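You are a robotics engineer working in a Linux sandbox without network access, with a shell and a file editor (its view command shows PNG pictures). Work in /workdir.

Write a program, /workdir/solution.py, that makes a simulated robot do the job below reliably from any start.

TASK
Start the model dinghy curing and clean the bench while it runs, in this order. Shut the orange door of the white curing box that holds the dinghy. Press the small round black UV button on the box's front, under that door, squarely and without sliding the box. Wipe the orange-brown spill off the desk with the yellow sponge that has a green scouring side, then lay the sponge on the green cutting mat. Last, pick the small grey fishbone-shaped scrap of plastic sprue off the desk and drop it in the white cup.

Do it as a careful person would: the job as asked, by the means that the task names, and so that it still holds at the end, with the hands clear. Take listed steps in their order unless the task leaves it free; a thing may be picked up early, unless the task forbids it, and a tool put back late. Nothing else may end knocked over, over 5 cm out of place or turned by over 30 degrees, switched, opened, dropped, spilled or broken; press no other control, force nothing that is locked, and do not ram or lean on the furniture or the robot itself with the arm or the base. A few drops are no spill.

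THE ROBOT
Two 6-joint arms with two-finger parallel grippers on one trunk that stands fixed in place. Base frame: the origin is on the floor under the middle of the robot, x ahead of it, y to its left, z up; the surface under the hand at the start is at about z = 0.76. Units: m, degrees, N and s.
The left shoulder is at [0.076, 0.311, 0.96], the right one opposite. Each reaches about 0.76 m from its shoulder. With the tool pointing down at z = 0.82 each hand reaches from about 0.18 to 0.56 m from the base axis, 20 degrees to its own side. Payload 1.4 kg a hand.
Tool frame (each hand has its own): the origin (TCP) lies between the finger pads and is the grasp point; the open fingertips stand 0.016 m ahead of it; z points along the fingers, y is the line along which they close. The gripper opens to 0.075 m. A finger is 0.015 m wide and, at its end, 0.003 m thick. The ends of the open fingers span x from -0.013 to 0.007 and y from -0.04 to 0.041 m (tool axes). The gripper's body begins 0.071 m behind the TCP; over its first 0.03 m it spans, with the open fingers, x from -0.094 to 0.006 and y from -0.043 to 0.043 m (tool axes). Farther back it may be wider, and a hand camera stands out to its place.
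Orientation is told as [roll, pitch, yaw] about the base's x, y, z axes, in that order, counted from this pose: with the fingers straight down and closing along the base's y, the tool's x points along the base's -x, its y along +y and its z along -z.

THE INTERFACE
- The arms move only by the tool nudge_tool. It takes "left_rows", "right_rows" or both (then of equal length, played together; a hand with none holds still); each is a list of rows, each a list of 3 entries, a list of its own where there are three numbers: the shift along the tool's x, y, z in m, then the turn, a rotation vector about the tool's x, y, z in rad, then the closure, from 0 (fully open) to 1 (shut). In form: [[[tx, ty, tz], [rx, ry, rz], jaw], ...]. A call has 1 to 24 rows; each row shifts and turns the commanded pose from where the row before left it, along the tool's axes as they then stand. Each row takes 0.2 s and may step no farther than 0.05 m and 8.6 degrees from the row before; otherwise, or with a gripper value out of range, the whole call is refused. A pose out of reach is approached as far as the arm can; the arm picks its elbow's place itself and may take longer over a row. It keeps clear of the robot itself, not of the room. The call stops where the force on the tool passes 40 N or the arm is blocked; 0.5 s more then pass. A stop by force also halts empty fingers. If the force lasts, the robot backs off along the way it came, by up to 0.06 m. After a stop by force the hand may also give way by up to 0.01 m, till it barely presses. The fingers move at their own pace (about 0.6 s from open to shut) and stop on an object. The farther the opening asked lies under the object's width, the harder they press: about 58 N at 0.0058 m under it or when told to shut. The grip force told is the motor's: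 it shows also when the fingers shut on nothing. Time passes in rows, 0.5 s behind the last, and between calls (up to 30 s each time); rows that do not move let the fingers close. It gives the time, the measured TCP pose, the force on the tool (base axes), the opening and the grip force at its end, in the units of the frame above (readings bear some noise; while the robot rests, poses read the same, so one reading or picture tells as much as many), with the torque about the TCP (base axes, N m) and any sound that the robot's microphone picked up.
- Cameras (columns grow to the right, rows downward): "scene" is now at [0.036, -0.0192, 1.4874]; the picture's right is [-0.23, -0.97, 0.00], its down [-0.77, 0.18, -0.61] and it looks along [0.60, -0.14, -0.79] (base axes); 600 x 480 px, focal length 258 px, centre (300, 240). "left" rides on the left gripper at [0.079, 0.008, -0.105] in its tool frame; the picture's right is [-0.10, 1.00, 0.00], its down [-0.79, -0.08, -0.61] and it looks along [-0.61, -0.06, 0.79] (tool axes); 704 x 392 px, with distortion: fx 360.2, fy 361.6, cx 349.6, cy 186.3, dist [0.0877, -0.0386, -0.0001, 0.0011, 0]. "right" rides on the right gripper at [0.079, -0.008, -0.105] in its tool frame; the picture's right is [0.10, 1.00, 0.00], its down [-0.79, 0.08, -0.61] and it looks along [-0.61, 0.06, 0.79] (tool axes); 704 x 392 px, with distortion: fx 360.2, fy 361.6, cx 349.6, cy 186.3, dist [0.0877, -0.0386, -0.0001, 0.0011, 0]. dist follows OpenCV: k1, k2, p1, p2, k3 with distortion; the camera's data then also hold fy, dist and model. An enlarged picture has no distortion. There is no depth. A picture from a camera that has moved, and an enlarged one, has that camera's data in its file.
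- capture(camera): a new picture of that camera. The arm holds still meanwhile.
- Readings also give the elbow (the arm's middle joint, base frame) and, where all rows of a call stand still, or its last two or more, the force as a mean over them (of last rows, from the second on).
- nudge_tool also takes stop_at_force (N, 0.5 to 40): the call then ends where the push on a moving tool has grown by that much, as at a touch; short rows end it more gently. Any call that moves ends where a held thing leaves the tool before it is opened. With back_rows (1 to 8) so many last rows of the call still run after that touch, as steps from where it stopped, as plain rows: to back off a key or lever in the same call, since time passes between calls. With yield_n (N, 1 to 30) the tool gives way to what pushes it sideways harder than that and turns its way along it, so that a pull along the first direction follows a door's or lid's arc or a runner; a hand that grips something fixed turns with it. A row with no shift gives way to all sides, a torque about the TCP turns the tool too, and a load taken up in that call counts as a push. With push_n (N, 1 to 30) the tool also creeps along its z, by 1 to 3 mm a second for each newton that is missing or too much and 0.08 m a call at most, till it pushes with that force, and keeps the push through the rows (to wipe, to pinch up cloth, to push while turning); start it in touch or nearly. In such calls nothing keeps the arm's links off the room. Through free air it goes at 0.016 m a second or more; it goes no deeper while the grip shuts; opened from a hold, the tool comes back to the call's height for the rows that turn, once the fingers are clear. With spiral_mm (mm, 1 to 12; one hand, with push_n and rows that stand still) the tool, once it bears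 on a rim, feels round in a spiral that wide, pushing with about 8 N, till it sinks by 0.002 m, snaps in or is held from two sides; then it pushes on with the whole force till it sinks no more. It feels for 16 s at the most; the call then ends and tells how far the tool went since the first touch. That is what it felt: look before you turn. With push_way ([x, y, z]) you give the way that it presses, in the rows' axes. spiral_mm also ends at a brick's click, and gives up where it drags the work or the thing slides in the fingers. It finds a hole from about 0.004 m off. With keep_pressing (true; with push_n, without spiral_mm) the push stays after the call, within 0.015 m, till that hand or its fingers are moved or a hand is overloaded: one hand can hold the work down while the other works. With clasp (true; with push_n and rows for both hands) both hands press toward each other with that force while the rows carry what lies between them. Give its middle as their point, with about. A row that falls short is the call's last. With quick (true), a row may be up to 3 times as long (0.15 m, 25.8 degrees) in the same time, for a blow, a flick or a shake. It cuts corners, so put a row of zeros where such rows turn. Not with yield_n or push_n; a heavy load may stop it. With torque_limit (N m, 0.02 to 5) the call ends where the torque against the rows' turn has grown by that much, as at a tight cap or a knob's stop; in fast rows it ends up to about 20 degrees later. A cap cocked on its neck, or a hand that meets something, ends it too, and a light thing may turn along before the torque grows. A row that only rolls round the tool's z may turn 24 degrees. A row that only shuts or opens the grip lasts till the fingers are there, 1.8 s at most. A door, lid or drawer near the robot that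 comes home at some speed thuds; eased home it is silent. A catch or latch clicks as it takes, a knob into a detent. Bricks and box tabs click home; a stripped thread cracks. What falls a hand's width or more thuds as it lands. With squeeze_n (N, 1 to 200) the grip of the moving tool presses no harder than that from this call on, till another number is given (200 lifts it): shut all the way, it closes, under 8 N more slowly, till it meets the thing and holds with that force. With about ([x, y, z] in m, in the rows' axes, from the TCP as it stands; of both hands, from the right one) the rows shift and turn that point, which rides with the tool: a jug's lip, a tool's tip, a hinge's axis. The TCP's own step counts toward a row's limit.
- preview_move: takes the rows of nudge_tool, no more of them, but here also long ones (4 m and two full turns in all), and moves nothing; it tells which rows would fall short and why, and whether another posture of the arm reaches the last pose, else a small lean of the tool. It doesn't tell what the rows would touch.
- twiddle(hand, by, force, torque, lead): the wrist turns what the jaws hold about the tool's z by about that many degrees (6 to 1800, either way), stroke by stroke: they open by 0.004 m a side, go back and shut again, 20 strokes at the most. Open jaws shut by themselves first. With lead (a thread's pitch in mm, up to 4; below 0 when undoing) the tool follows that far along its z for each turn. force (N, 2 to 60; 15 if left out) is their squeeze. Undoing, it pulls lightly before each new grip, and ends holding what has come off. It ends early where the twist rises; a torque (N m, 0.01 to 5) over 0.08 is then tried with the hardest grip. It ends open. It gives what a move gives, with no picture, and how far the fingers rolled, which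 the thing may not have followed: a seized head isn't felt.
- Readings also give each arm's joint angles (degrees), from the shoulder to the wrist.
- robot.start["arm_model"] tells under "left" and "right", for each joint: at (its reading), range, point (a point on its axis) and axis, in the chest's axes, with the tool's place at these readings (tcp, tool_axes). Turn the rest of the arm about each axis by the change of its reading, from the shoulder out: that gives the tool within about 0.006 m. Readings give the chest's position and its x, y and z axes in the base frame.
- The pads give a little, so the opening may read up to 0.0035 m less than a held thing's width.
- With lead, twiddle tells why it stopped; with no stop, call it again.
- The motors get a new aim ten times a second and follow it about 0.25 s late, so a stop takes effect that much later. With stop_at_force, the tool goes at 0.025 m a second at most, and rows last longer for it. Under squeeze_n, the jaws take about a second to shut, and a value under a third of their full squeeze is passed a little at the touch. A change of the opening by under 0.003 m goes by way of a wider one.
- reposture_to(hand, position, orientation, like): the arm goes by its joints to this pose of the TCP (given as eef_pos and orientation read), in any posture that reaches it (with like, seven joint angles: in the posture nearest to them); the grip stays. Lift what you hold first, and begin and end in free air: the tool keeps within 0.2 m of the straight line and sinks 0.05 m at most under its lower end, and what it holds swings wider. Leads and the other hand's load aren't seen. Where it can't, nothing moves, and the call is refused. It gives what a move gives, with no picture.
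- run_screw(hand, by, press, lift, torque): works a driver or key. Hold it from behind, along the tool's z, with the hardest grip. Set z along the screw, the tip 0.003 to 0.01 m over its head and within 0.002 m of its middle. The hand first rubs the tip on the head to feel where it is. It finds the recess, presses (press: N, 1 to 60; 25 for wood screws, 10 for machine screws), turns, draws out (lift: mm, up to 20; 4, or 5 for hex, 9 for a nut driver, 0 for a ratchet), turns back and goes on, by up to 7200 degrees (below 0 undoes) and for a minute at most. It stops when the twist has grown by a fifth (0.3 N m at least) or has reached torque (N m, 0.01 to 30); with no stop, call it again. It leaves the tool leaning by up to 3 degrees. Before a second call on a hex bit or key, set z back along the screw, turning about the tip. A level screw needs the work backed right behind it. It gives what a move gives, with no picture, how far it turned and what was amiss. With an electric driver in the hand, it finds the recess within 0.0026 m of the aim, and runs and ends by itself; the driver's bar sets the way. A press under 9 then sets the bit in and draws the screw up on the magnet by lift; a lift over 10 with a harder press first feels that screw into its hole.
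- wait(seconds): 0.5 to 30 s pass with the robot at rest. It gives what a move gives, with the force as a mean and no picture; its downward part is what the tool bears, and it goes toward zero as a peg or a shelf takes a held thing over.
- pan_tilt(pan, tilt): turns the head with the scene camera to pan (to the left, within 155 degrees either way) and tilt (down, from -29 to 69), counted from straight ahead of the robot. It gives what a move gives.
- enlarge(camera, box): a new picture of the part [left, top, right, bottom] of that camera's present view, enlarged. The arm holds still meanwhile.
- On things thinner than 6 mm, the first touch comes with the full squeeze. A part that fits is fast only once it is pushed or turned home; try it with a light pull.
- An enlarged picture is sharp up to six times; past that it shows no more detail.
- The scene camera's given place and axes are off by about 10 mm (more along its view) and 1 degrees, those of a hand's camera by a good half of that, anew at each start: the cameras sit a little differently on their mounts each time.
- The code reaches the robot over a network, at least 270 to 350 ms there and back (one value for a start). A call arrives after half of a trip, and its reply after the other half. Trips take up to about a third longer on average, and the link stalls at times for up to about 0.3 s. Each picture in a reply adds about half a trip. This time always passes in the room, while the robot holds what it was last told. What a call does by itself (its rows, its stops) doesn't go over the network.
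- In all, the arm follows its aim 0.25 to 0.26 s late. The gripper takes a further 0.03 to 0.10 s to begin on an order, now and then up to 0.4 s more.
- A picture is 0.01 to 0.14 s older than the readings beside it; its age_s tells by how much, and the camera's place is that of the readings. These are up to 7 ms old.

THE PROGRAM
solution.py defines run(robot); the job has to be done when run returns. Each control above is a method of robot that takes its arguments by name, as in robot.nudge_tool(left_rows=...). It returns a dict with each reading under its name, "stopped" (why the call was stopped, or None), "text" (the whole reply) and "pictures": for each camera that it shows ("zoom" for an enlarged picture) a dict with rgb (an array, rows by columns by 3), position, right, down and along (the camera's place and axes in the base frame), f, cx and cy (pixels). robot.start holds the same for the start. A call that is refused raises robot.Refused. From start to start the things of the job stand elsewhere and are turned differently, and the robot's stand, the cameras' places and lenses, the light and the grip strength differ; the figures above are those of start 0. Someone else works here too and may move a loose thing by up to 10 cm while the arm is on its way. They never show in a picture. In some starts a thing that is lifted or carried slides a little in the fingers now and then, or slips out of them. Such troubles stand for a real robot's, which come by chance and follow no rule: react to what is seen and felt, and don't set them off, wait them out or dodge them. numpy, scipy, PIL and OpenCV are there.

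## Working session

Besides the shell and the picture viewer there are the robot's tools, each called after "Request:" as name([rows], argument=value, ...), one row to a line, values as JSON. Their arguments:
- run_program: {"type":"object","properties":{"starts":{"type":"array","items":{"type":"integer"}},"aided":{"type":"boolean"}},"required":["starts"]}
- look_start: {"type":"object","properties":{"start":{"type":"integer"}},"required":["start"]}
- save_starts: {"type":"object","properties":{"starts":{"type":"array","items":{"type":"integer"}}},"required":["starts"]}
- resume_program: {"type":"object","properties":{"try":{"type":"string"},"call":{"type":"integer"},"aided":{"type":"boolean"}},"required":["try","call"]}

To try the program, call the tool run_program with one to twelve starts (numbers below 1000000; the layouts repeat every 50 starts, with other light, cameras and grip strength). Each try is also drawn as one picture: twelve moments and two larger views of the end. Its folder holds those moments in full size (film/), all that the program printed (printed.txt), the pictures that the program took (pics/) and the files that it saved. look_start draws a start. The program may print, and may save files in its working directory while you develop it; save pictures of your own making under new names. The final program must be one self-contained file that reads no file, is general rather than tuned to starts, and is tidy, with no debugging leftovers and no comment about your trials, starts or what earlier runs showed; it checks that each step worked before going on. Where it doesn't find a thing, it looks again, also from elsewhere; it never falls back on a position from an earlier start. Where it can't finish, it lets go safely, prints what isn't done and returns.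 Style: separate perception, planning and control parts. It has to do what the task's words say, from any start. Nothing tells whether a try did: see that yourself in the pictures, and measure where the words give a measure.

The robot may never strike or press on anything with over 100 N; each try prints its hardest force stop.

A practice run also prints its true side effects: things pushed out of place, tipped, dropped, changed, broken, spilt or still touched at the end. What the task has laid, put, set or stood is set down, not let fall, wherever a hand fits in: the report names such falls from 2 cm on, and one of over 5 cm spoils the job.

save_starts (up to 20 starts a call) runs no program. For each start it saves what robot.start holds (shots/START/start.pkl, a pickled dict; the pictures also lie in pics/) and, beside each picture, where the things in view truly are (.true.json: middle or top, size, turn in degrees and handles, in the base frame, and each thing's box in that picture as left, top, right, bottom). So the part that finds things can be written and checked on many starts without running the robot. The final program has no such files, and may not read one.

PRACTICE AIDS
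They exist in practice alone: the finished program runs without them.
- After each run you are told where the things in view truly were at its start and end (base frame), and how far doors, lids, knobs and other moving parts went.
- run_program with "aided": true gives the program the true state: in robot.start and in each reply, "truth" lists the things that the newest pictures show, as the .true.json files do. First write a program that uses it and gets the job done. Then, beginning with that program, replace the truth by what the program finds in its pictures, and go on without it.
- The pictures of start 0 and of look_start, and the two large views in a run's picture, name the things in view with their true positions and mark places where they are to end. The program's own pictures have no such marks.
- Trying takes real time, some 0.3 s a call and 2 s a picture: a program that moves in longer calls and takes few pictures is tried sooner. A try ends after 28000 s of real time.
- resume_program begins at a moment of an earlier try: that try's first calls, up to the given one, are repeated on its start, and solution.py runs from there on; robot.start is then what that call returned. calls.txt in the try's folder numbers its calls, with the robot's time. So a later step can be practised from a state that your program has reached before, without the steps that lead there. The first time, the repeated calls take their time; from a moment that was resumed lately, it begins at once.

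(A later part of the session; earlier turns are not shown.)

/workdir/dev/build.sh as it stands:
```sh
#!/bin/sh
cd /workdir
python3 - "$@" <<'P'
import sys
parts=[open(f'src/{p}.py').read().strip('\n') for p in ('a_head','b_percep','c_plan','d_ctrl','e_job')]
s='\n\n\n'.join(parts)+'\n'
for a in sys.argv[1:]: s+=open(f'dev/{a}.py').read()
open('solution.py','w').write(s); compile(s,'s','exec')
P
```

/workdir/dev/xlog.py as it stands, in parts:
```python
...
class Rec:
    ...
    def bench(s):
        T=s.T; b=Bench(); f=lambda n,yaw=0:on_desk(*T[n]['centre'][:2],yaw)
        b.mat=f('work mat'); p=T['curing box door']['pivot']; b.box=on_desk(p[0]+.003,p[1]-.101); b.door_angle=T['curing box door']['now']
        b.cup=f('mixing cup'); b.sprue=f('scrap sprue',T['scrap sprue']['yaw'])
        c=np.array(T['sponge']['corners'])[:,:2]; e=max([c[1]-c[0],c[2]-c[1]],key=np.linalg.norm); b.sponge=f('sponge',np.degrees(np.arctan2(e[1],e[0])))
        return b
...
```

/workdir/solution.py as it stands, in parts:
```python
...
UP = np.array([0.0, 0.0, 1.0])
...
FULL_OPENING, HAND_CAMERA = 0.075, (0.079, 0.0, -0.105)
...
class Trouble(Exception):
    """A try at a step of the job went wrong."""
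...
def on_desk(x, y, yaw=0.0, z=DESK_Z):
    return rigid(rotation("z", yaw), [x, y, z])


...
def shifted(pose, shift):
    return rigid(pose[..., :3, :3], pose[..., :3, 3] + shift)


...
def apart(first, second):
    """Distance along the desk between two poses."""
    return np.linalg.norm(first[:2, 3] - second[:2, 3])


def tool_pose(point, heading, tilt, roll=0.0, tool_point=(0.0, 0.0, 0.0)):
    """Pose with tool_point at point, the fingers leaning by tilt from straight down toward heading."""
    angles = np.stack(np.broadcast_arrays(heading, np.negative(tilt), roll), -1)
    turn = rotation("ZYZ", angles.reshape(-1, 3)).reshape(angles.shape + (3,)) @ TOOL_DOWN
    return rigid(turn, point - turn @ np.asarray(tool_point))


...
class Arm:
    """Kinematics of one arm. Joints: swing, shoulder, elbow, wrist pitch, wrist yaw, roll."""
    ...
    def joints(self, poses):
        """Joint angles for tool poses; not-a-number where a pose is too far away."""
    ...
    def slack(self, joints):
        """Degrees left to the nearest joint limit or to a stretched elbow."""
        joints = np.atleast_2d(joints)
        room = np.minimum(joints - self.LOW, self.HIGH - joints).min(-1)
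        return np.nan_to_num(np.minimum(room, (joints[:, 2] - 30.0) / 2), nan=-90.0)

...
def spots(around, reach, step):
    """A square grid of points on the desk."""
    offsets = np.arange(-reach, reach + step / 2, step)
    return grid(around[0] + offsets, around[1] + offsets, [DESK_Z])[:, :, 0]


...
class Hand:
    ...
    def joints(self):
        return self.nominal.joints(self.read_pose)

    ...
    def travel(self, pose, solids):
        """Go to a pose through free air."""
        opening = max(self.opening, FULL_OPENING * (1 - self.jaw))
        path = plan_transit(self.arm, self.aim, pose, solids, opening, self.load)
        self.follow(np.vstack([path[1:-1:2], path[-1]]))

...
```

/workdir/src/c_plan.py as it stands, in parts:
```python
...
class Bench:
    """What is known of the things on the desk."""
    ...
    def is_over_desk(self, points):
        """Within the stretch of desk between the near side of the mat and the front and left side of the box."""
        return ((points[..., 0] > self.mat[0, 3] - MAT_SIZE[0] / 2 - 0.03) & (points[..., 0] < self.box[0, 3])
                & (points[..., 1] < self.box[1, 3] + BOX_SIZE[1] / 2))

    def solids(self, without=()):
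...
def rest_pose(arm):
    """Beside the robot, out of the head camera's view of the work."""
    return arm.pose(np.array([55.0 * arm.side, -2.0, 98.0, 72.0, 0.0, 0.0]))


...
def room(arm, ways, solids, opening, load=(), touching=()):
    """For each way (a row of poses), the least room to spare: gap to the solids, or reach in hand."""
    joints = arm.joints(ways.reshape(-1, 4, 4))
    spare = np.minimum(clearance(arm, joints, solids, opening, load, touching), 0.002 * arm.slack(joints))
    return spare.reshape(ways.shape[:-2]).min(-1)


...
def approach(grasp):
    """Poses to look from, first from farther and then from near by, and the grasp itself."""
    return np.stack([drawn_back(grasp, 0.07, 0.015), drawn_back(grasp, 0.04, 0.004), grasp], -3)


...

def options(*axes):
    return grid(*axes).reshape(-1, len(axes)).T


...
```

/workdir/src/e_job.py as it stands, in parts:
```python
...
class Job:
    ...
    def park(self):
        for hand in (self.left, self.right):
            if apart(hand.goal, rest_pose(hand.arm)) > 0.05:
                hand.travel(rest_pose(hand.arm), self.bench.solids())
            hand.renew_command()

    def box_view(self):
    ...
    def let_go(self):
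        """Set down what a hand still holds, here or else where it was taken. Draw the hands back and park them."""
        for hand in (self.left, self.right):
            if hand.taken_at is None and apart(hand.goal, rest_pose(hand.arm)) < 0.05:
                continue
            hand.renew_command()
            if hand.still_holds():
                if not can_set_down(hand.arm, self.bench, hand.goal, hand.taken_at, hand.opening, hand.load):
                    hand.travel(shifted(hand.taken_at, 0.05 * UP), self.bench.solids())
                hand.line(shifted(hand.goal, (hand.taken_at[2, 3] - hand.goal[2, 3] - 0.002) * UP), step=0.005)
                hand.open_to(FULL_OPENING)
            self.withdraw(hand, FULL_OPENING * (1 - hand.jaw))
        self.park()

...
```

Request:
run_program(starts=[353,356,357,358], aided=true)

```text
start 353: the program ran to its end; ended at 330 s after 175 calls; force stops 0; side effects: none; picture: runs/048_start353/film.png
truly, at the start (base frame, m): curing box door middle [0.566, 0.204, 0.881], turned to 50.0 degrees (shut 0.0, open 110.0); curing box start button middle [0.648, 0.105, 0.787], slid to -0.0 (shut 0.0, open 0.002); sponge middle [0.292, 0.013, 0.776]; work mat top [0.45, -0.23, 0.763], turned -90.0 degrees; scrap sprue middle [0.452, 0.167, 0.762], turned 32.0 degrees; mixing cup middle [0.511, 0.001, 0.79], turned -102.0 degrees; work mat middle [0.45, -0.23, 0.761], turned -90.0 degrees
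truly, at the end (base frame, m): curing box door middle [0.646, 0.166, 0.881], turned to 0.0 degrees (shut 0.0, open 110.0); curing box start button middle [0.648, 0.105, 0.787], slid to -0.0 (shut 0.0, open 0.002); sponge middle [0.423, -0.154, 0.779]; work mat top [0.45, -0.23, 0.763], turned -90.0 degrees; scrap sprue middle [0.511, 0.0, 0.788], turned 76.0 degrees; mixing cup middle [0.51, -0.002, 0.79], turned -104.0 degrees; spare rudder middle [0.4, -0.83, 0.762], turned -90.0 degrees
truly, parts that move: curing box door turns from 0 (shut) to 110 (open) degrees: 50 at the start, -0 to 50 on the way, 0 at the end; curing box start button slides from 0 (shut) to 2 (open) mm: -0 at the start, -0 to -0 on the way, -0 at the end; parts scale tare button slides from 0 (shut) to 2 (open) mm: -0 at the start, -0 to -0 on the way, -0 at the end; charger start button slides from 0 (shut) to 2 (open) mm: -0 at the start, -0 to -0 on the way, -0 at the end
Trouble: forced: over the cup
All done.

start 356: the program ran to its end; ended at 360 s after 191 calls; force stops 0; side effects: none; picture: runs/048_start356/film.png
truly, at the start (base frame, m): curing box door middle [0.566, 0.204, 0.881], turned to 50.0 degrees (shut 0.0, open 110.0); curing box start button middle [0.648, 0.105, 0.787], slid to -0.0 (shut 0.0, open 0.002); sponge middle [0.425, -0.016, 0.776]; work mat top [0.45, -0.23, 0.763], turned -90.0 degrees; scrap sprue middle [0.326, 0.258, 0.762], turned -132.0 degrees; mixing cup middle [0.602, 0.041, 0.79], turned 104.0 degrees; work mat middle [0.45, -0.23, 0.761], turned -90.0 degrees
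truly, at the end (base frame, m): curing box door middle [0.646, 0.166, 0.881], turned to 0.0 degrees (shut 0.0, open 110.0); curing box start button middle [0.648, 0.105, 0.787], slid to -0.0 (shut 0.0, open 0.002); sponge middle [0.41, -0.149, 0.779]; work mat top [0.45, -0.23, 0.763], turned -90.0 degrees; scrap sprue middle [0.614, 0.048, 0.794], turned 52.0 degrees; mixing cup middle [0.603, 0.041, 0.79], turned 105.0 degrees; spare rudder middle [0.4, -0.83, 0.762], turned -90.0 degrees
truly, parts that move: curing box door turns from 0 (shut) to 110 (open) degrees: 50 at the start, -0 to 50 on the way, 0 at the end; curing box start button slides from 0 (shut) to 2 (open) mm: -0 at the start, -0 to -0 on the way, -0 at the end; parts scale tare button slides from 0 (shut) to 2 (open) mm: -0 at the start, -0 to -0 on the way, -0 at the end; charger start button slides from 0 (shut) to 2 (open) mm: -0 at the start, -0 to -0 on the way, -0 at the end
Trouble: forced: over the cup
All done.

start 357: the program ran to its end; ended at 278 s after 129 calls; force stops 0; side effects: sprue is still touched; picture: runs/048_start357/film.png
truly, at the start (base frame, m): curing box door middle [0.516, 0.154, 0.881], turned to 50.0 degrees (shut 0.0, open 110.0); sponge middle [0.306, -0.069, 0.776]; work mat top [0.4, -0.28, 0.763], turned -90.0 degrees; scrap sprue middle [0.384, 0.079, 0.762], turned -81.0 degrees; mixing cup middle [0.555, -0.099, 0.79], turned 106.0 degrees; work mat middle [0.4, -0.28, 0.761], turned -90.0 degrees
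truly, at the end (base frame, m): curing box door middle [0.596, 0.116, 0.881], turned to 0.0 degrees (shut 0.0, open 110.0); curing box start button middle [0.598, 0.055, 0.787], slid to -0.0 (shut 0.0, open 0.002); sponge middle [0.401, -0.28, 0.779]; work mat top [0.4, -0.28, 0.763], turned -90.0 degrees; scrap sprue middle [0.203, -0.506, 0.991], turned 125.0 degrees; mixing cup middle [0.556, -0.1, 0.79], turned 108.0 degrees; work mat middle [0.4, -0.28, 0.761], turned -90.0 degrees
truly, parts that move: curing box door turns from 0 (shut) to 110 (open) degrees: 50 at the start, 0 to 50 on the way, 0 at the end; curing box start button slides from 0 (shut) to 2 (open) mm: -0 at the start, -0 to -0 on the way, -0 at the end; parts scale tare button slides from 0 (shut) to 2 (open) mm: -0 at the start, -0 to -0 on the way, -0 at the end; charger start button slides from 0 (shut) to 2 (open) mm: -0 at the start, -0 to -0 on the way, -0 at the end
Trouble: the sprue was missed
Trouble: forced: over the cup
Trouble while letting go: a pose is out of reach
Trouble while letting go: a pose is out of reach
Trouble while letting go: a pose is out of reach
Trouble while letting go: a pose is out of reach
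Trouble while letting go: a pose is out of reach
Trouble while letting go: a pose is out of reach
All done.

start 358: the program ran to its end; ended at 380 s after 187 calls; force stops 0; side effects: mixing cup was pushed out of place; picture: runs/048_start358/film.png
truly, at the start (base frame, m): curing box door middle [0.616, 0.254, 0.881], turned to 50.0 degrees (shut 0.0, open 110.0); curing box start button middle [0.698, 0.155, 0.787], slid to -0.0 (shut 0.0, open 0.002); sponge middle [0.427, 0.076, 0.776]; work mat top [0.5, -0.18, 0.763], turned -90.0 degrees; scrap sprue middle [0.387, 0.313, 0.762], turned -106.0 degrees; mixing cup middle [0.617, 0.124, 0.79], turned 96.0 degrees; work mat middle [0.5, -0.18, 0.761], turned -90.0 degrees
truly, at the end (base frame, m): curing box door middle [0.696, 0.216, 0.881], turned to 0.0 degrees (shut 0.0, open 110.0); curing box start button middle [0.698, 0.155, 0.787], slid to -0.0 (shut 0.0, open 0.002); sponge middle [0.466, -0.103, 0.779]; work mat top [0.5, -0.18, 0.763], turned -90.0 degrees; scrap sprue middle [0.745, 0.051, 0.794], turned 73.0 degrees; mixing cup middle [0.743, 0.057, 0.79], turned 67.0 degrees; spare rudder middle [0.45, -0.78, 0.762], turned -90.0 degrees
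truly, parts that move: curing box door turns from 0 (shut) to 110 (open) degrees: 50 at the start, -0 to 50 on the way, 0 at the end; curing box start button slides from 0 (shut) to 2 (open) mm: -0 at the start, -0 to -0 on the way, -0 at the end; parts scale tare button slides from 0 (shut) to 2 (open) mm: -0 at the start, -0 to -0 on the way, -0 at the end; charger start button slides from 0 (shut) to 2 (open) mm: -0 at the start, -0 to -0 on the way, -0 at the end
Trouble: the cup is not where it was
Trouble: there is no room to move the cup
Trouble: the sprue was missed
Trouble: forced: over the cup
Trouble: there is no room to move the cup
Not done: put the cup back
```

```bash
cd /workdir && sed -n '/== drop_sprue/,$p' runs/048_start357/log.txt | cut -c1-200
```

```text
== drop_sprue t148 call 72
 #29 t148 cup [550.3 -94.2 760. ] 0 0.86
 #30 t148 sponge [ 399.2 -277.6  760. ] 1 0.47
 #31 t148 sprue [383.6  73.1 760. ] -86 0.08
   74 ope l t152.9 pos [ 191.4  525.4 1010.5] err [ 0.1  0.3 -2.3] lat 0.0 F [0.7, -1.1, -0.9] gap 0.0445 0.0
   76 fol l t161.2 pos [387.   66.1 847.5] err [ 3.  -1.1  1.5] lat 3.0 F [3.0, -2.0, 0.2] gap 0.0445 0.0
 #32 t161 cup [550.7 -94.4 760. ] 0 0.91
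 #33 t161 sprue* [380.6  75.9 761.1] -86 0.08
   79 fol l t164.0 pos [384.9  59.1 822.4] err [3.2 0.2 5.3] lat 3.2 F [0.7, 0.5, 1.8] gap 0.0445 0.0
 #34 t164 sprue* [379.7  74.5 760. ] -86 0.09
!! FORCED SPINE
   81 fol l t166.5 pos [382.6  60.9 789.1] err [ 2.2 -3.1  5.1] lat 2.0 F [3.4, -2.1, 0.9] gap 0.0445 0.1
   82 _tr l t167.6 pos [381.3  63.6 784. ] err [ 0.9 -0.4  0.1] lat 0.8 F [1.8, -2.4, 1.4] gap 0.0445 0.1
   83 fol l t169.3 pos [381.2  64.3 774.5] err [0.8 0.2 4.6] lat 0.8 F [-1.5, -0.2, 3.9] gap 0.0445 0.2
   84 fol l t170.3 pos [381.4  64.5 774.8] err [1.  0.5 2.3] lat 1.0 F [-1.0, -1.7, 1.3] gap 0.0446 0.3
   85 shu l t174.4 pos [379.6  64.7 774.5] err [-0.8  0.7  2. ] lat -0.7 F [-0.1, 0.4, 1.8] gap 0.0029 18.9
!! Trouble drop_sprue the sprue was missed
== let_go t174 call 85
   87 fol l t177.8 pos [379.4  64.1 774.8] err [-1.   0.1  2.3] lat -1.0 F [-1.4, 1.7, 2.9] gap 0.0029 19.2
   88 ope l t179.5 pos [387.9  62.8 775.8] err [ 7.5 -1.2  3.3] lat 7.4 F [0.6, -0.4, 0.9] gap 0.0745 0.1
   89 ope l t180.7 pos [387.9  62.8 775.8] err [ 7.5 -1.2  3.3] lat 7.4 F [2.1, -0.3, 1.1] gap 0.0744 0.0
   90 fol l t183.2 pos [385.   66.7 846.5] err [-1.5  3.5 -9.3] lat -1.5 F [-0.2, 1.1, -2.3] gap 0.0745 0.0
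   92 fol l t191.4 pos [ 193.3  527.5 1010.7] err [ 1.9  2.3 -2. ] lat -0.5 F [0.8, -2.1, -1.3] gap 0.0745 0.1
== drop_sprue t191 call 92
 #35 t191 cup [550.5 -94.4 760. ] 0 0.87
 #36 t191 sponge [ 399.4 -277.9  760. ] 1 0.47
 #37 t191 sprue [381.1  71.1 760. ] -86 0.08
   94 ope r t194.4 pos [ 205.6 -519.6 1012.3] err [-2.6 -0.4 -3.9] lat -2.3 F [-1.1, 1.1, -0.4] gap 0.044 0.0
   96 fol r t203.2 pos [382.3  64.5 845. ] err [ 0.8 -0.8  1.9] lat -0.7 F [-8.0, -8.0, -1.2] gap 0.044 0.0
 #38 t203 cup None 0.30
 #39 t203 sprue* [377.2  71.6 771.7] -86 0.08
   99 fol r t206.0 pos [375.3  78.6 829.2] err [-1.3 -2.3  2.6] lat 1.5 F [-4.2, -5.3, 1.3] gap 0.044 0.0
 #40 t206 sprue* [376.4  72.8 771.1] -86 0.09
   101 fol r t208.6 pos [374.4  89.7 798.5] err [-0.8 -1.9  3.6] lat 0.9 F [-5.2, -6.1, 0.7] gap 0.044 0.1
   102 _tr r t209.8 pos [375.4  91.5 794. ] err [ 0.2 -0.1 -0.9] lat -0.1 F [-5.7, -7.4, 0.9] gap 0.044 0.0
   103 fol r t211.5 pos [375.8  92.3 784.1] err [0.6 0.8 3.2] lat -0.6 F [-1.3, -2.0, 2.0] gap 0.044 0.0
   104 fol r t212.5 pos [375.6  92.4 784. ] err [0.4 0.9 1.9] lat -0.4 F [-5.9, -7.7, 0.1] gap 0.044 0.1
   105 shu r t215.4 pos [374.4  92.6 784. ] err [-0.8  1.1  1.9] lat 0.8 F [1.3, 1.6, 2.4] gap 0.0252 17.1
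   106 fol r t217.7 pos [372.7  88.5 823. ] err [ -2.5  -3.1 -14. ] lat 2.7 F [0.5, 0.3, -1.7] gap 0.0252 17.3
== aim_at_cup t218 call 106
   107 fol r t221.6 pos [ 493.6 -174.8  842.5] err [-2.4  1.9 -6.9] lat 2.7 F [4.7, 1.8, -2.7] gap 0.0252 17.5
 #41 t222 _cup* [551.9 -95.2 765.1] 0 0.48
   109 fol r t225.9 pos [555.9 -92.9 908.3] err [-1.5  0.   2.4] lat 0.6 F [-2.3, -1.4, 1.8] gap 0.0252 17.6
!! Trouble drop_sprue forced: over the cup
== let_go t226 call 109
!! Trouble let_go a pose is out of reach
== let_go t228 call 110
!! Trouble let_go a pose is out of reach
== let_go t231 call 111
!! Trouble let_go a pose is out of reach
== drop_sprue t233 call 112
   113 fol r t237.7 pos [ 207.  -517.  1008.9] err [-1.2  2.2 -7.3] lat 0.3 F [3.9, -3.4, 0.5] gap 0.0252 17.6
 #42 t238 cup [551.2 -95.2 760. ] 0 0.86
 #43 t238 sponge [ 399.4 -277.9  760. ] 1 0.47
 #44 t238 sprue None 0.04
 #45 t238 sprue None 0.04
 #46 t238 sprue None 0.03
 #47 incup False
   119 fol l t251.0 pos [509.  -63.6 910. ] err [-2.8  0.9  3.4] lat -0.5 F [-8.5, 7.0, -0.8] gap 0.0745 0.0
   122 fol l t260.8 pos [ 193.9  527.7 1010.9] err [ 2.5  2.5 -1.8] lat -0.9 F [-1.0, -0.6, -0.4] gap 0.0745 0.0
 #48 t261 _cup* [552.2 -88.7 762.5] 0 0.65
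 #49 incup False
   123 fol r t265.0 pos [ 533.4 -102.   919.2] err [-1.8 -0.1  0.8] lat -1.6 F [1.7, 0.9, 1.3] gap 0.0252 17.3
   125 fol r t269.8 pos [ 209.5 -520.4 1011.4] err [ 1.2 -1.2 -4.8] lat 0.5 F [2.7, -2.3, 2.5] gap 0.0252 17.3
 #50 t270 _cup* [543.9 -93.8 764.8] 0 0.36
 #51 incup True
== put_cup_back t270 call 125
== let_go t270 call 125
!! Trouble let_go a pose is out of reach
== let_go t272 call 126
!! Trouble let_go a pose is out of reach
== let_go t275 call 127
!! Trouble let_go a pose is out of reach
```

```bash
cd /workdir && grep -n -E "==|!!|#.*cup|\[[0-9]+ t" runs/048_start358/log.txt | cut -c1-160; sed -n 14,75p runs/048_start358/log.txt | cut -c1-190
```

```text
1:== get_ready t0 call 0
16:== shut_door t36 call 19
19: #6 t42 cup [613.2 133.4 760. ] 0 0.79
22:== move_cup t42 call 22
25: #9 t51 _cup* [613.3 144.3 759. ] 0 0.70
27: #10 t54 _cup* [613.2 144.6 761.1] 0 0.65
44:== shut_door t79 call 42
47: #13 t84 cup [646.5  46.5 760. ] 0 0.84
52: #16 t96 cup [647.   46.3 760. ] 0 0.92
61:== shut_door t111 call 56
64:== put_cup_back t116 call 58
65: #21 t116 cup [646.5  46.6 760. ] 0 0.84
68:== move_cup t116 call 59
71: #24 t125 _cup* None -0.03
72:!! Trouble move_cup the cup is not where it was
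73:!! Trouble put_cup_back the cup is not where it was
74:== let_go t125 call 62
78:== put_cup_back t135 call 65
79: #25 t135 cup [740.1  66.5 760. ] 0 0.61
82:== move_cup t135 call 66
83:!! Trouble move_cup there is no room to move the cup
84:!! Trouble put_cup_back there is no room to move the cup
85:== let_go t135 call 66
86:== wipe_and_lay_sponge t135 call 66
87: #28 t135 cup [740.1  66.5 760. ] 0 0.61
92: #31 t144 cup [740.5  66.5 760. ] 0 0.81
109: #36 t168 cup [740.5  66.5 760. ] 0 0.82
115:== release_sponge t195 call 93
121:== wipe_and_lay_sponge t209 call 98
123: #38 t215 cup [740.1  66.5 760. ] 0 0.63
127:== drop_sprue t215 call 101
128: #42 t215 cup [740.1  66.5 760. ] 0 0.63
133: #45 t223 cup [740.5  66.5 760. ] 0 0.81
137:!! FORCED SPINE
143:!! Trouble drop_sprue the sprue was missed
144:== let_go t237 call 113
150:== drop_sprue t250 call 119
151: #48 t250 cup [740.1  66.5 760. ] 0 0.63
156: #51 t262 cup [740.5  66.5 760. ] 0 0.81
166:== aim_at_cup t277 call 133
168: #54 t283 _cup* [740.4  77.6 760.4] 0 0.44
172:!! Trouble drop_sprue forced: over the cup
173:== let_go t289 call 138
180:== drop_sprue t315 call 148
181: #57 t315 cup [740.1  66.5 760. ] 0 0.62
184: #60 t315 cup [740.1  66.5 760. ] 0 0.63
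189: #63 t324 cup [740.5  66.5 760. ] 0 0.82
199:== aim_at_cup t338 call 162
201: #66 t344 _cup* [741.   78.  760.7] 0 0.38
213:== drop_sprue t364 call 177
215: #69 t372 cup [739.9  66.3 760. ] 0 0.64
220: #74 incup True
221:== put_cup_back t372 call 183
222: #75 t372 cup [739.9  66.3 760. ] 0 0.64
227:== move_cup t372 call 186
228:!! Trouble move_cup there is no room to move the cup
229:!! Trouble put_cup_back there is no room to move the cup
230:== let_go t372 call 186
231:== let_go t372 call 186
   16 fol r t32.4 pos [ 285.3 -156.2 1012. ] err [1.  1.9 0.6] lat 2.0 F [-0.5, -0.1, -1.3] gap 0.0752 0.1
   18 fol r t36.2 pos [ 325.4 -297.6 1011.1] err [ 0.  -0.5 -0.3] lat -0.4 F [0.1, 0.1, 0.0] gap 0.0752 0.2
== shut_door t36 call 19
   20 fol r t41.8 pos [ 220.9 -492.7 1009.6] err [-0.3 -0.3 -0.7] lat -0.4 F [-0.7, 2.5, -2.8] gap 0.0752 0.2
 #5 t42 door_angle 50.0 
 #6 t42 cup [613.2 133.4 760. ] 0 0.79
 #7 t42 sponge [422.4  85.1 760. ] -13 0.93
 #8 t42 sprue [382.5 323.8 760. ] 74 0.10
== move_cup t42 call 22
   23 ope l t45.6 pos [ 205.2  546.7 1014.2] err [-0.9  3.7 -0.3] lat 2.9 F [1.7, 0.5, 1.0] gap 0.0752 0.0
   24 fol l t51.1 pos [558.5  90.5 837.7] err [-4.2 -0.5  2.9] lat 2.3 F [-3.8, 3.1, 1.0] gap 0.0752 0.0
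 #9 t51 _cup* [613.3 144.3 759. ] 0 0.70
   26 fol l t53.6 pos [587.7 120.5 834.3] err [ 1.3 -1.3  8.7] lat -1.8 F [1.5, -2.1, 1.5] gap 0.0752 0.1
 #10 t54 _cup* [613.2 144.6 761.1] 0 0.65
>> straddle
   28 _tr l t55.4 pos [589.7 124.6 830.8] err [-0.3 -0.5  1.5] lat -0.2 F [0.2, -1.0, 1.3] gap 0.0752 0.0
   29 _tr l t56.6 pos [589.9 126.3 824.7] err [-2.  -0.4 -2.8] lat 1.0 F [-10.5, 6.5, 1.1] gap 0.0752 0.1
   30 _tr l t57.7 pos [591.6 129.7 823.7] err [-2.8  0.9 -1.5] lat 2.5 F [-5.7, 3.3, 1.1] gap 0.0752 0.1
   31 _tr l t58.8 pos [598.5 131.  821.7] err [ 0.9 -0.4 -0.7] lat -0.9 F [-11.2, 8.7, 1.6] gap 0.0752 0.1
   32 _tr l t60.0 pos [600.9 133.3 819.8] err [ 0.3 -0.8  0.2] lat -0.8 F [-9.3, 6.5, 1.0] gap 0.0752 0.1
   33 _tr l t61.1 pos [604.9 137.4 818.8] err [1.1 0.7 2.1] lat -0.1 F [-2.2, 1.2, 1.6] gap 0.0752 0.1
   34 _tr l t62.4 pos [611.1 140.5 812.5] err [ 2.3 -0.4  0.5] lat -1.8 F [6.8, -4.7, 0.3] gap 0.0752 0.0
   35 _tr l t63.5 pos [611.7 144.7 808.8] err [-1.5  0.2  0.7] lat 1.1 F [-10.6, 6.2, 2.2] gap 0.0752 0.1
<< straddle
   37 shu l t67.3 pos [612.6 145.8 808. ] err [-0.7  1.3 -0.1] lat 1.4 F [-4.4, 2.0, 0.7] gap 0.0536 10.0
   38 fol l t71.0 pos [643.5  61.6 818.5] err [0.2 5.6 2.5] lat 5.5 F [-11.0, 7.6, 1.1] gap 0.0536 10.1
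   39 fol l t73.2 pos [644.1  60.  810.7] err [0.8 4.  6.7] lat 3.8 F [-2.7, 2.8, 0.5] gap 0.0536 10.3
   40 _tr l t74.6 pos [644.7  56.3 809. ] err [1.4 0.3 5.1] lat 0.1 F [0.9, -1.0, 0.6] gap 0.0536 10.0
   41 ope l t76.1 pos [645.3  55.4 808.9] err [ 2.  -0.6  5. ] lat -0.9 F [1.3, -0.3, 1.8] gap 0.0753 0.0
   42 fol l t78.6 pos [597.1  48.1 857.6] err [ 0.7  0.9 -5.2] lat 0.8 F [2.7, -1.5, -1.3] gap 0.0753 0.2
== shut_door t79 call 42
   43 fol l t84.3 pos [ 210.8  548.2 1016.8] err [4.8 5.2 2.2] lat -0.6 F [1.5, 2.6, 2.1] gap 0.0753 0.1
 #12 t84 door_angle 50.0 
 #13 t84 cup [646.5  46.5 760. ] 0 0.84
 #14 t84 sponge [422.4  85.1 760. ] -13 0.93
 #15 t84 sprue [382.5 323.8 760. ] 74 0.10
   46 ope l t92.3 pos [ 208.9  545.7 1015.9] err [2.9 2.6 1.3] lat -0.7 F [0.6, -0.7, -0.9] gap 0.0003 0.1
   47 fol l t95.7 pos [551.6 290.9 928.5] err [-0.1  1.3  4.6] lat 1.1 F [-2.4, 0.3, 2.4] gap 0.0003 0.0
 #16 t96 cup [647.   46.3 760. ] 0 0.92
   49 fol l t100.2 pos [649.4 209.7 915.1] err [-1.6  2.3  2.7] lat 1.9 F [-10.1, 2.6, 0.2] gap 0.0003 0.1
 #17 t100 door_angle 10.75 
   51 fol l t102.9 pos [668.  206.2 915.8] err [-0.2  2.4  3.3] lat 2.3 F [-13.2, 2.9, -1.4] gap 0.0003 0.1
 #18 t103 door_angle 2.5 
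   53 fol l t106.7 pos [673.2 204.2 916.1] err [-0.7  1.   3.7] lat 0.9 F [-6.7, 1.3, -0.8] gap 0.0003 0.8
 #19 t107 door_angle 0.25 
   55 ope l t108.7 pos [673.2 204.2 916.1] err [-0.7  1.   3.7] lat 0.9 F [-6.1, 2.2, -0.9] gap 0.0003 0.2
   56 fol l t111.2 pos [627.9 214.1 967.6] err [ 3.2  0.7 -2.6] lat 1.3 F [6.2, -0.9, -0.4] gap 0.0003 0.0
== shut_door t111 call 56
   57 fol l t115.9 pos [ 205.5  543.6 1010.2] err [-0.6  0.5 -4.4] lat 0.7 F [1.8, 1.1, 0.5] gap 0.0003 0.2
 #20 t116 door_angle 0.75 
== put_cup_back t116 call 58
 #21 t116 cup [646.5  46.6 760. ] 0 0.84
 #22 t116 sponge [422.4  85.1 760. ] -13 0.93
 #23 t116 sprue [382.5 323.8 760. ] 74 0.10
== move_cup t116 call 59
   60 ope l t119.8 pos [ 205.1  543.4 1010. ] err [-1.   0.3 -4.6] lat 0.9 F [0.8, 1.8, 0.1] gap 0.075 0.1
   61 fol l t124.9 pos [584.2  34.8 839.1] err [ 2.7 -0.4  4.2] lat -0.9 F [-8.2, 6.7, 1.1] gap 0.075 0.1
 #24 t125 _cup* None -0.03
!! Trouble move_cup the cup is not where it was
!! Trouble put_cup_back the cup is not where it was
== let_go t125 call 62
   63 ope l t127.0 pos [583.9  34.5 839.5] err [ 2.4 -0.7  4.6] lat -1.1 F [-5.3, 4.8, 1.3] gap 0.075 0.0
```

View /workdir/runs/048_start358/film.png

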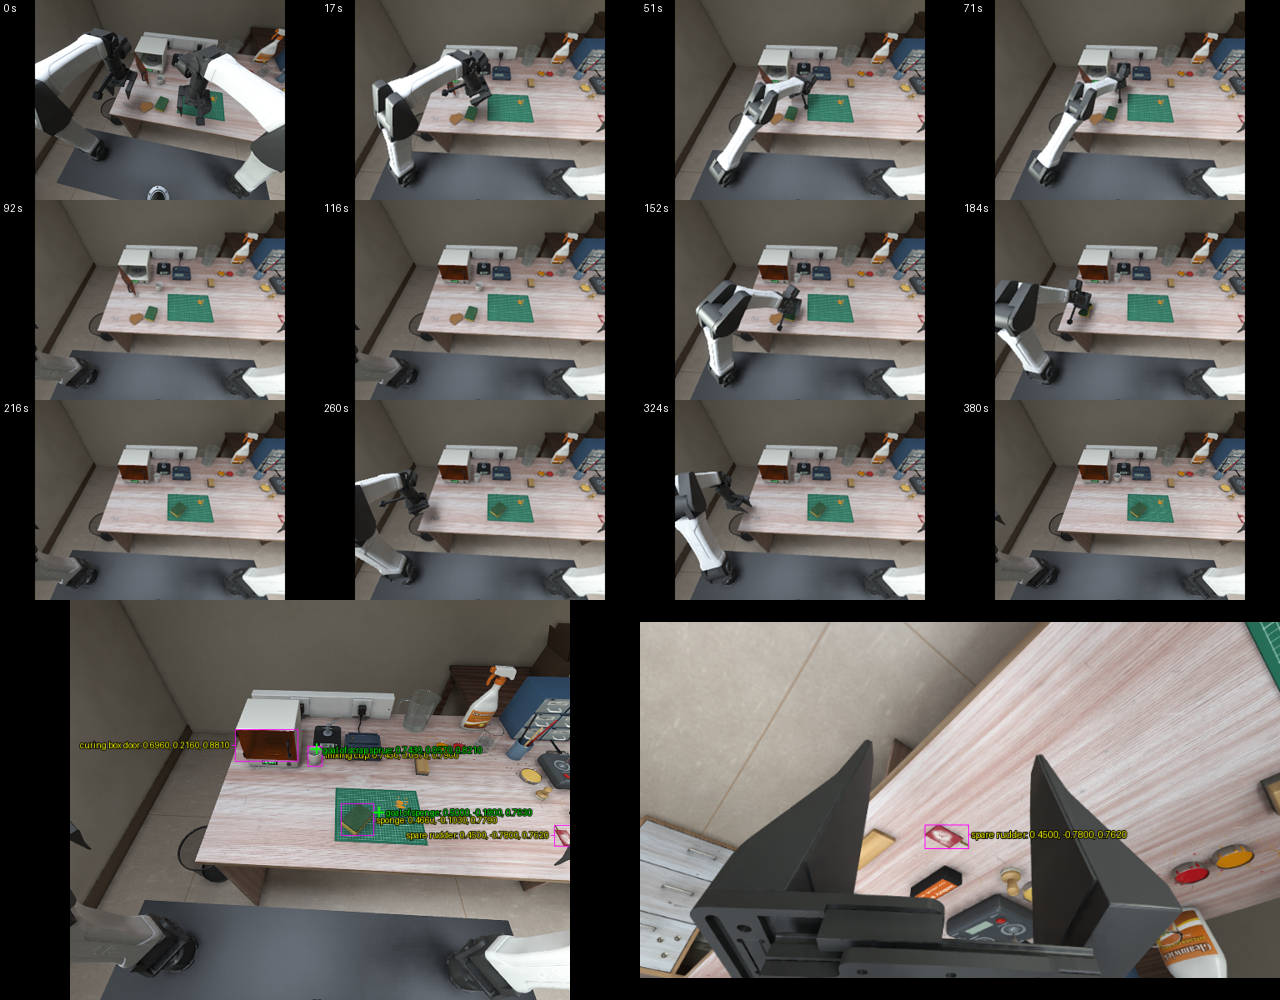

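```bash
cd /workdir && python3 - <<'P'
import re
p='src/c_plan.py'; s=open(p).read()
old='''def options(*axes):
'''
new='''def plan_return(arm, bench, taken_at, opening, load):
    """Poses above and at a place to set a thing down: where it was taken, or as near as there is room and reach."""
    shifts = spots((0.0, 0.0), 0.06, 0.015).reshape(-1, 3) * [1, 1, 0]
    shifts = shifts[bench.is_over_desk(taken_at[:3, 3] + shifts) | ~shifts.any(1)]
    ways = np.stack([shifted(taken_at, shifts + rise * UP) for rise in (0.045, 0.0)], 1)
    spare = room(arm, ways, bench.solids(without=("desk",)), opening, load)
    return ways[np.argmax(np.minimum(spare, 0.008) - 0.02 * np.linalg.norm(shifts, axis=1))]


def options(*axes):
'''
assert s.count(old)==1; open(p,'w').write(s.replace(old,new))
p='src/e_job.py'; s=open(p).read()
old='''                    hand.travel(shifted(hand.taken_at, 0.05 * UP), self.bench.solids())
'''
new='''                    above = plan_return(hand.arm, self.bench, hand.taken_at, hand.opening, hand.load)
                    hand.travel(above, self.bench.solids())
'''
assert s.count(old)==1; s=s.replace(old,new)
old='''        for hand in (self.left, self.right):
            if apart(hand.goal, rest_pose(hand.arm)) > 0.05:
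'''
new='''        for hand in (self.left, self.right):
            if hand.taken_at is not None:
                raise Trouble("the %s hand has not let go" % hand.name)
            if apart(hand.goal, rest_pose(hand.arm)) > 0.05:
'''
assert s.count(old)==1; s=s.replace(old,new)
open(p,'w').write(s)
p='src/c_plan.py'; s=open(p).read()
s=s.replace('''"""Poses above and at a place to set a thing down: where it was taken, or as near as there is room and reach."""''','''"""A pose from which to set a thing down where it was taken, or as near to that as there is room and reach."""''')
s=s.replace('''    return ways[np.argmax(np.minimum(spare, 0.008) - 0.02 * np.linalg.norm(shifts, axis=1))]
''','''    return ways[np.argmax(np.minimum(spare, 0.008) - 0.02 * np.linalg.norm(shifts, axis=1)), 0]
''')
open(p,'w').write(s)
P
dev/build.sh; cat > dev/r40.py <<'P'
import sys; sys.path.insert(0,'/workdir')
from solution import *
np.set_printoptions(precision=3,suppress=True,linewidth=200)
b=Bench(mat=on_desk(0.5,-0.18),box=on_desk(0.70,0.22),cup=on_desk(0.743,0.057),sponge=on_desk(0.427,0.076))
start=b.cup[:3,3]
for gh in (0.047,0.053):
  for tl in ([0,12,24,34,43,50,55],[58,62]):
    headings,tilts=options(np.arange(0.,360.,5.),tl)
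    grasps=tool_pose(start+gh*UP,headings,tilts)
    for side in (1,-1):
        arm=Arm(side)
        for wo in (("cup",),("cup","back row"),("cup","back row","box","door","handle")):
            r=room(arm,approach(grasps),b.solids(without=wo),FULL_OPENING); i=np.argmax(r)
            print(gh,side,wo,round(r[i],4),headings[i],tilts[i],arm.slack(arm.joints(grasps[i])))
P
python3 dev/r40.py; cat dev/fake.py | head -120
```

```text
0.047 1 ('cup',) -1.0 0.0 0.0 [-90.]
0.047 1 ('cup', 'back row') -1.0 0.0 0.0 [-90.]
0.047 1 ('cup', 'back row', 'box', 'door', 'handle') -1.0 0.0 0.0 [-90.]
0.047 -1 ('cup',) -1.0 0.0 0.0 [-90.]
0.047 -1 ('cup', 'back row') -1.0 0.0 0.0 [-90.]
0.047 -1 ('cup', 'back row', 'box', 'door', 'handle') -1.0 0.0 0.0 [-90.]
0.047 1 ('cup',) -1.0 0.0 58.0 [-90.]
0.047 1 ('cup', 'back row') -1.0 0.0 58.0 [-90.]
0.047 1 ('cup', 'back row', 'box', 'door', 'handle') -1.0 0.0 58.0 [-90.]
0.047 -1 ('cup',) -1.0 0.0 58.0 [-90.]
0.047 -1 ('cup', 'back row') -1.0 0.0 58.0 [-90.]
0.047 -1 ('cup', 'back row', 'box', 'door', 'handle') -1.0 0.0 58.0 [-90.]
0.053 1 ('cup',) -1.0 0.0 0.0 [-90.]
0.053 1 ('cup', 'back row') -1.0 0.0 0.0 [-90.]
0.053 1 ('cup', 'back row', 'box', 'door', 'handle') -1.0 0.0 0.0 [-90.]
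0.053 -1 ('cup',) -1.0 0.0 0.0 [-90.]
0.053 -1 ('cup', 'back row') -1.0 0.0 0.0 [-90.]
0.053 -1 ('cup', 'back row', 'box', 'door', 'handle') -1.0 0.0 0.0 [-90.]
0.053 1 ('cup',) -1.0 0.0 58.0 [-90.]
0.053 1 ('cup', 'back row') -1.0 0.0 58.0 [-90.]
0.053 1 ('cup', 'back row', 'box', 'door', 'handle') -1.0 0.0 58.0 [-90.]
0.053 -1 ('cup',) -1.0 0.0 58.0 [-90.]
0.053 -1 ('cup', 'back row') -1.0 0.0 58.0 [-90.]
0.053 -1 ('cup', 'back row', 'box', 'door', 'handle') -1.0 0.0 58.0 [-90.]
"""Offline stand-in: perfect arms, true perception, person moves and slips."""
import sys,time,io,contextlib,types,traceback; sys.path.insert(0,'/workdir/dev')
from data import *
from lay import layouts
import warnings; warnings.filterwarnings('ignore')
g=lib('a_head','b_percep','c_plan','d_ctrl','e_job'); globals().update(g); M=sys.modules['lib']
B=layouts(g); NAMES=('cup','sponge','sprue'); RAD=dict(cup=.028,sponge=.056,sprue=.033)
class W: pass
def free(w,name,p,loose=0.0):
    b=w.b; x=p[:3,3]
    if x[0]<b.mat[0,3]-0.17 or x[1]>b.mat[1,3]+0.53: return False
    for n in NAMES:
        if n!=name and getattr(b,n) is not None and apart(p,getattr(b,n))<RAD[n]+RAD[name]+0.008: return False
    for s in b.solids(without=('desk','cup','sponge','stand')):
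        if s.distance((x+np.array([[0,0,.02],[0,0,.058 if name=='cup' else .02]]))).min()<RAD[name]+0.012: return False
    if len(b.spill) and np.linalg.norm(b.spill-x,axis=1).min()<RAD[name]*0.6: return False
    return True
def world(seed):
    rng=np.random.default_rng(seed); w=W(); w.rng=rng; src=B[seed%40]; b=w.b=replace(src,tried_grasps=[])
    c=b.spill.mean(0); pts=spots(c,0.06,SPILL_GRID).reshape(-1,3); b.spill=pts[np.hypot((pts[:,0]-c[0])/.04,(pts[:,1]-c[1])/.047)<1]
    if seed>=1000:
        for n in NAMES: setattr(b,n,None)
        for n in NAMES:
            for _ in range(200):
                o=B[rng.integers(40)]; p=on_desk(*((getattr(o,n)-o.mat+b.mat)[:2,3]+rng.normal(0,.008,2)),rng.uniform(-90,90))
                if free(w,n,p) and all(getattr(b,m) is None or apart(p,getattr(b,m))>0.1 for m in NAMES): break
            setattr(b,n,p)
    w.home=b.cup.copy(); w.mover=rng.choice(['cup','cup','sprue','sponge',None]) if MOVE else None; w.slip=SLIP*(rng.random()<0.5)
    w.pressed=False; w.incup=False; w.held={}; w.notes=[]; w.hits={}; w.t=0
    return w
class Robot:
    class Refused(Exception): pass
    def __init__(s,w):
        s.w=w; s.P=dict(left=tool_pose(np.array([.258,.47,1.01]),0,0),right=tool_pose(np.array([.3,-.144,1.01]),0,0)); s.gap=dict(left=.075,right=.075); s.start=s.reply('')
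    def reply(s,text):
        r=dict(stopped=None,text=text)
        for n,P in s.P.items():
            r[n+'_eef_pos']=P[:3,3].copy(); r[n+'_orientation']=Rotation.from_matrix(P[:3,:3]@TOOL_DOWN).as_euler('xyz',degrees=True); r[n+'_finger_gap']=s.gap[n]; r[n+'_force']=[0,0,0]; r[n+'_grasp_force']=9.0*(n in s.w.held); r[n+'_joint angles']=[0]*7
        return r
    def wait(s,**k): return s.reply('')
    def reposture_to(s,**k): return s.reply('')
    def nudge_tool(s,squeeze_n=None,**k):
        (key,rows),=k.items(); n=key[:-5]; w=s.w; b=w.b; text=''; arm=Arm(1 if n=='left' else -1); w.t+=1.0+0.2*len(rows); Ps=[]
        for sh,tu,jaw in rows:
            P=s.P[n]=s.P[n]@rigid(Rotation.from_rotvec(tu).as_matrix(),sh); tcp=P[:3,3]; want=.075*(1-jaw); Ps.append(P)
            if n in w.held:
                name,H=w.held[n]; X=P@H
                if want>s.gap[n] or (X[2,3]>DESK_Z+0.005 and w.rng.random()<w.slip):
                    if want<=s.gap[n]: w.notes.append('slip:'+name); w.slip*=.3
                    elif X[2,3]>DESK_Z+0.02 and name!='sprue': w.notes.append('FALL:'+name)
                    del w.held[n]; setattr(b,name,on_desk(*X[:2,3],yaw_of(X)))
                    if name=='sprue' and apart(X,b.cup)<0.02: w.incup=True; b.sprue=None
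                elif name=='sponge' and X[2,3]<DESK_Z+0.001 and len(b.spill):
                    b.spill=b.spill[(np.abs(apply(np.linalg.inv(X),b.spill)[:,:2])>SPONGE_SIZE[:2]/2).any(1)]
            elif squeeze_n:
                for name,width in (('cup',.052),('sponge',.04),('sprue',.025)):
                    X=getattr(b,name)
                    if X is not None and np.linalg.norm((X-P)[:2,3])<(0.035 if name=='sprue' else 0.015) and tcp[2]<DESK_Z+(.045 if name=='sponge' else .06):
                        w.held[n]=(name,np.linalg.inv(P)@X); s.gap[n]=width; setattr(b,name,None); break
            if n not in w.held: s.gap[n]=want
            tip=apply(P,FINGERTIP); loc=apply(np.linalg.inv(door_pose(b.box,b.door_angle)),tip)
            if want<.01 and b.sprue is not None and tip[2]<DESK_Z+.001 and np.linalg.norm((tip-b.sprue[:3,3])[:2])<.01: b.sprue=on_desk(*tip[:2],yaw_of(b.sprue)); w.notes+=['drag']*('drag' not in w.notes)
            if 0<loc[0]<.02 and -0.2<loc[1]<0 and .155<loc[2]<.19 and want<.01:
                b.door_angle+=np.degrees((.02-loc[0])/-loc[1]); w.notes+=['wide']*('wide' not in w.notes)
            elif -0.004<loc[0]<0.02 and -0.2<loc[1]<0 and .05<loc[2]<.155 and want<.01:
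                b.door_angle=max(0,b.door_angle-np.degrees((loc[0]+.004)/-loc[1]))
                if b.cup is not None and min(s_.distance(b.cup[:3,3]+[0,0,.058]) for s_ in b.solids() if s_.name=='door')<CUP_RADIUS: w.hits['door>cup']=-1
            if np.linalg.norm(tip-apply(b.box,BUTTON+[.001,0,0]))<.001 and b.door_angle<2: w.pressed=True; text='heard: click'
            if w.mover and getattr(b,w.mover) is not None and np.linalg.norm(tcp-getattr(b,w.mover)[:3,3])<0.2:
                X=getattr(b,w.mover)
                for _ in range(30):
                    Y=on_desk(*(X[:3,3]+w.rng.uniform(.055,.095)*direction(w.rng.uniform(0,360)))[:2],yaw_of(X)+w.rng.uniform(-20,20))
                    if free(w,w.mover,Y):
                        setattr(b,w.mover,Y); w.notes.append('moved:%s%s'%(w.mover,((Y-b.box)[:2,3]*1e3).round().astype(int)))
                        if w.mover=='cup': w.home=Y if apart(X,w.home)<.03 else w.home
                        break
                w.mover=None
        J=arm.joints(np.array(Ps))
        if arm.slack(J).min()<-0.5: w.hits['reach']=arm.slack(J).min()
        for sol in b.solids(without=('desk',)):
            c,r=arm_spheres(arm,J,s.gap[n]); d=(sol.distance(c)-r)[:,FINGER_SPHERES if sol.name in('box','door','sponge') else 0:].min()
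            if d<-0.002 and not (sol.name in('door','handle') and s.gap[n]<.01): w.hits[sol.name]=round(min(w.hits.get(sol.name,0),d*1e3))
        return s.reply(text)
def patch(w):
    b=w.b
    def finder(name):
        def f(view,around,reach,near=False):
            X=getattr(b,name)
            if X is None or np.abs(X[:2,3]-around[:2]).max()>reach+.004: return None
            return on_desk(*(X[:2,3]+w.rng.normal(0,.0005,2)),0 if name=='cup' else (yaw_of(X)+90)%180-90)
        return f
    for n in NAMES: M.FINDERS[n]=M.NEAR_FINDERS[n]=finder(n)
    M.find_sponge=finder('sponge'); M.find_cup=M.trace_cup=finder('cup'); M.find_door_angle=lambda v,box: b.door_angle; M.find_button=lambda v,box: b.box
    M.read_display=lambda v,box: np.array([1.,0]) if not w.pressed else np.array([0,1.]); M.sprue_is_in_cup=lambda v,c: w.incup
    M.find_spill=lambda *a: b.spill.copy()
    M.is_wet=lambda v,p: (np.linalg.norm(p[0][:,None]-b.spill,axis=-1).min(1,initial=1)<1e-4)[None]
    Head.turn=lambda *a: None; Head.close_up=lambda *a: None; Head.eye=np.array([.03,0,1.49]); Hand.look=lambda h: None
    def fix(j): j.bench.mat,j.bench.box,j.home_direction=b.mat,b.box,HEAD_DIRECTIONS[0]
    def cal(j,h):
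        for t in (-20.,20.): h.travel(overview_pose(h.arm,b.mat[:3,3],t),j.bench.solids())
        j.arms.append(h.arm)
    Job.map_fixtures=fix; Job.calibrate=cal
MOVE,SLIP=1,0.0
def one(seed):
    w=world(seed); patch(w); out=io.StringIO(); t0=time.time(); c0=(w.b.cup-w.b.box)[:2,3]
    with contextlib.redirect_stdout(out): run(Robot(w))
    b=w.b; ok=b.door_angle<2 and w.pressed and w.incup and len(b.spill)<5 and b.sponge is not None and np.abs((b.sponge-b.mat)[:2,3]).max()<.1 and b.cup is not None and apart(b.cup,w.home)<.05
    from collections import Counter
    T=Counter(l.replace('Trouble: ','') for l in out.getvalue().splitlines() if l!='All done.')
    return seed,ok,w.notes,w.hits,dict(T),w.t,time.time()-t0,c0,b.box[:2,3]
if __name__=='__main__':
    from multiprocessing import Pool
    MOVE,SLIP=int(sys.argv[2]),float(sys.argv[3]); seeds=eval(sys.argv[1]); R=Pool(2).map(one,list(seeds),chunksize=2)
    for seed,ok,notes,hits,T,t,dt,c0,bx in R:
        if not ok or hits or any(n[0]=='F' for n in notes) or sum(T.values())>len(notes) or len(R)<6: print(seed,'ok' if ok else 'FAIL','box',bx,'cup',(c0*1e3).round(),notes,hits,T)
    print(sum(r[1] for r in R),'of',len(R),'time',np.percentile([r[5] for r in R],[50,100]).round(),'cpu',np.percentile([r[6] for r in R],[50,100]).round())
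```

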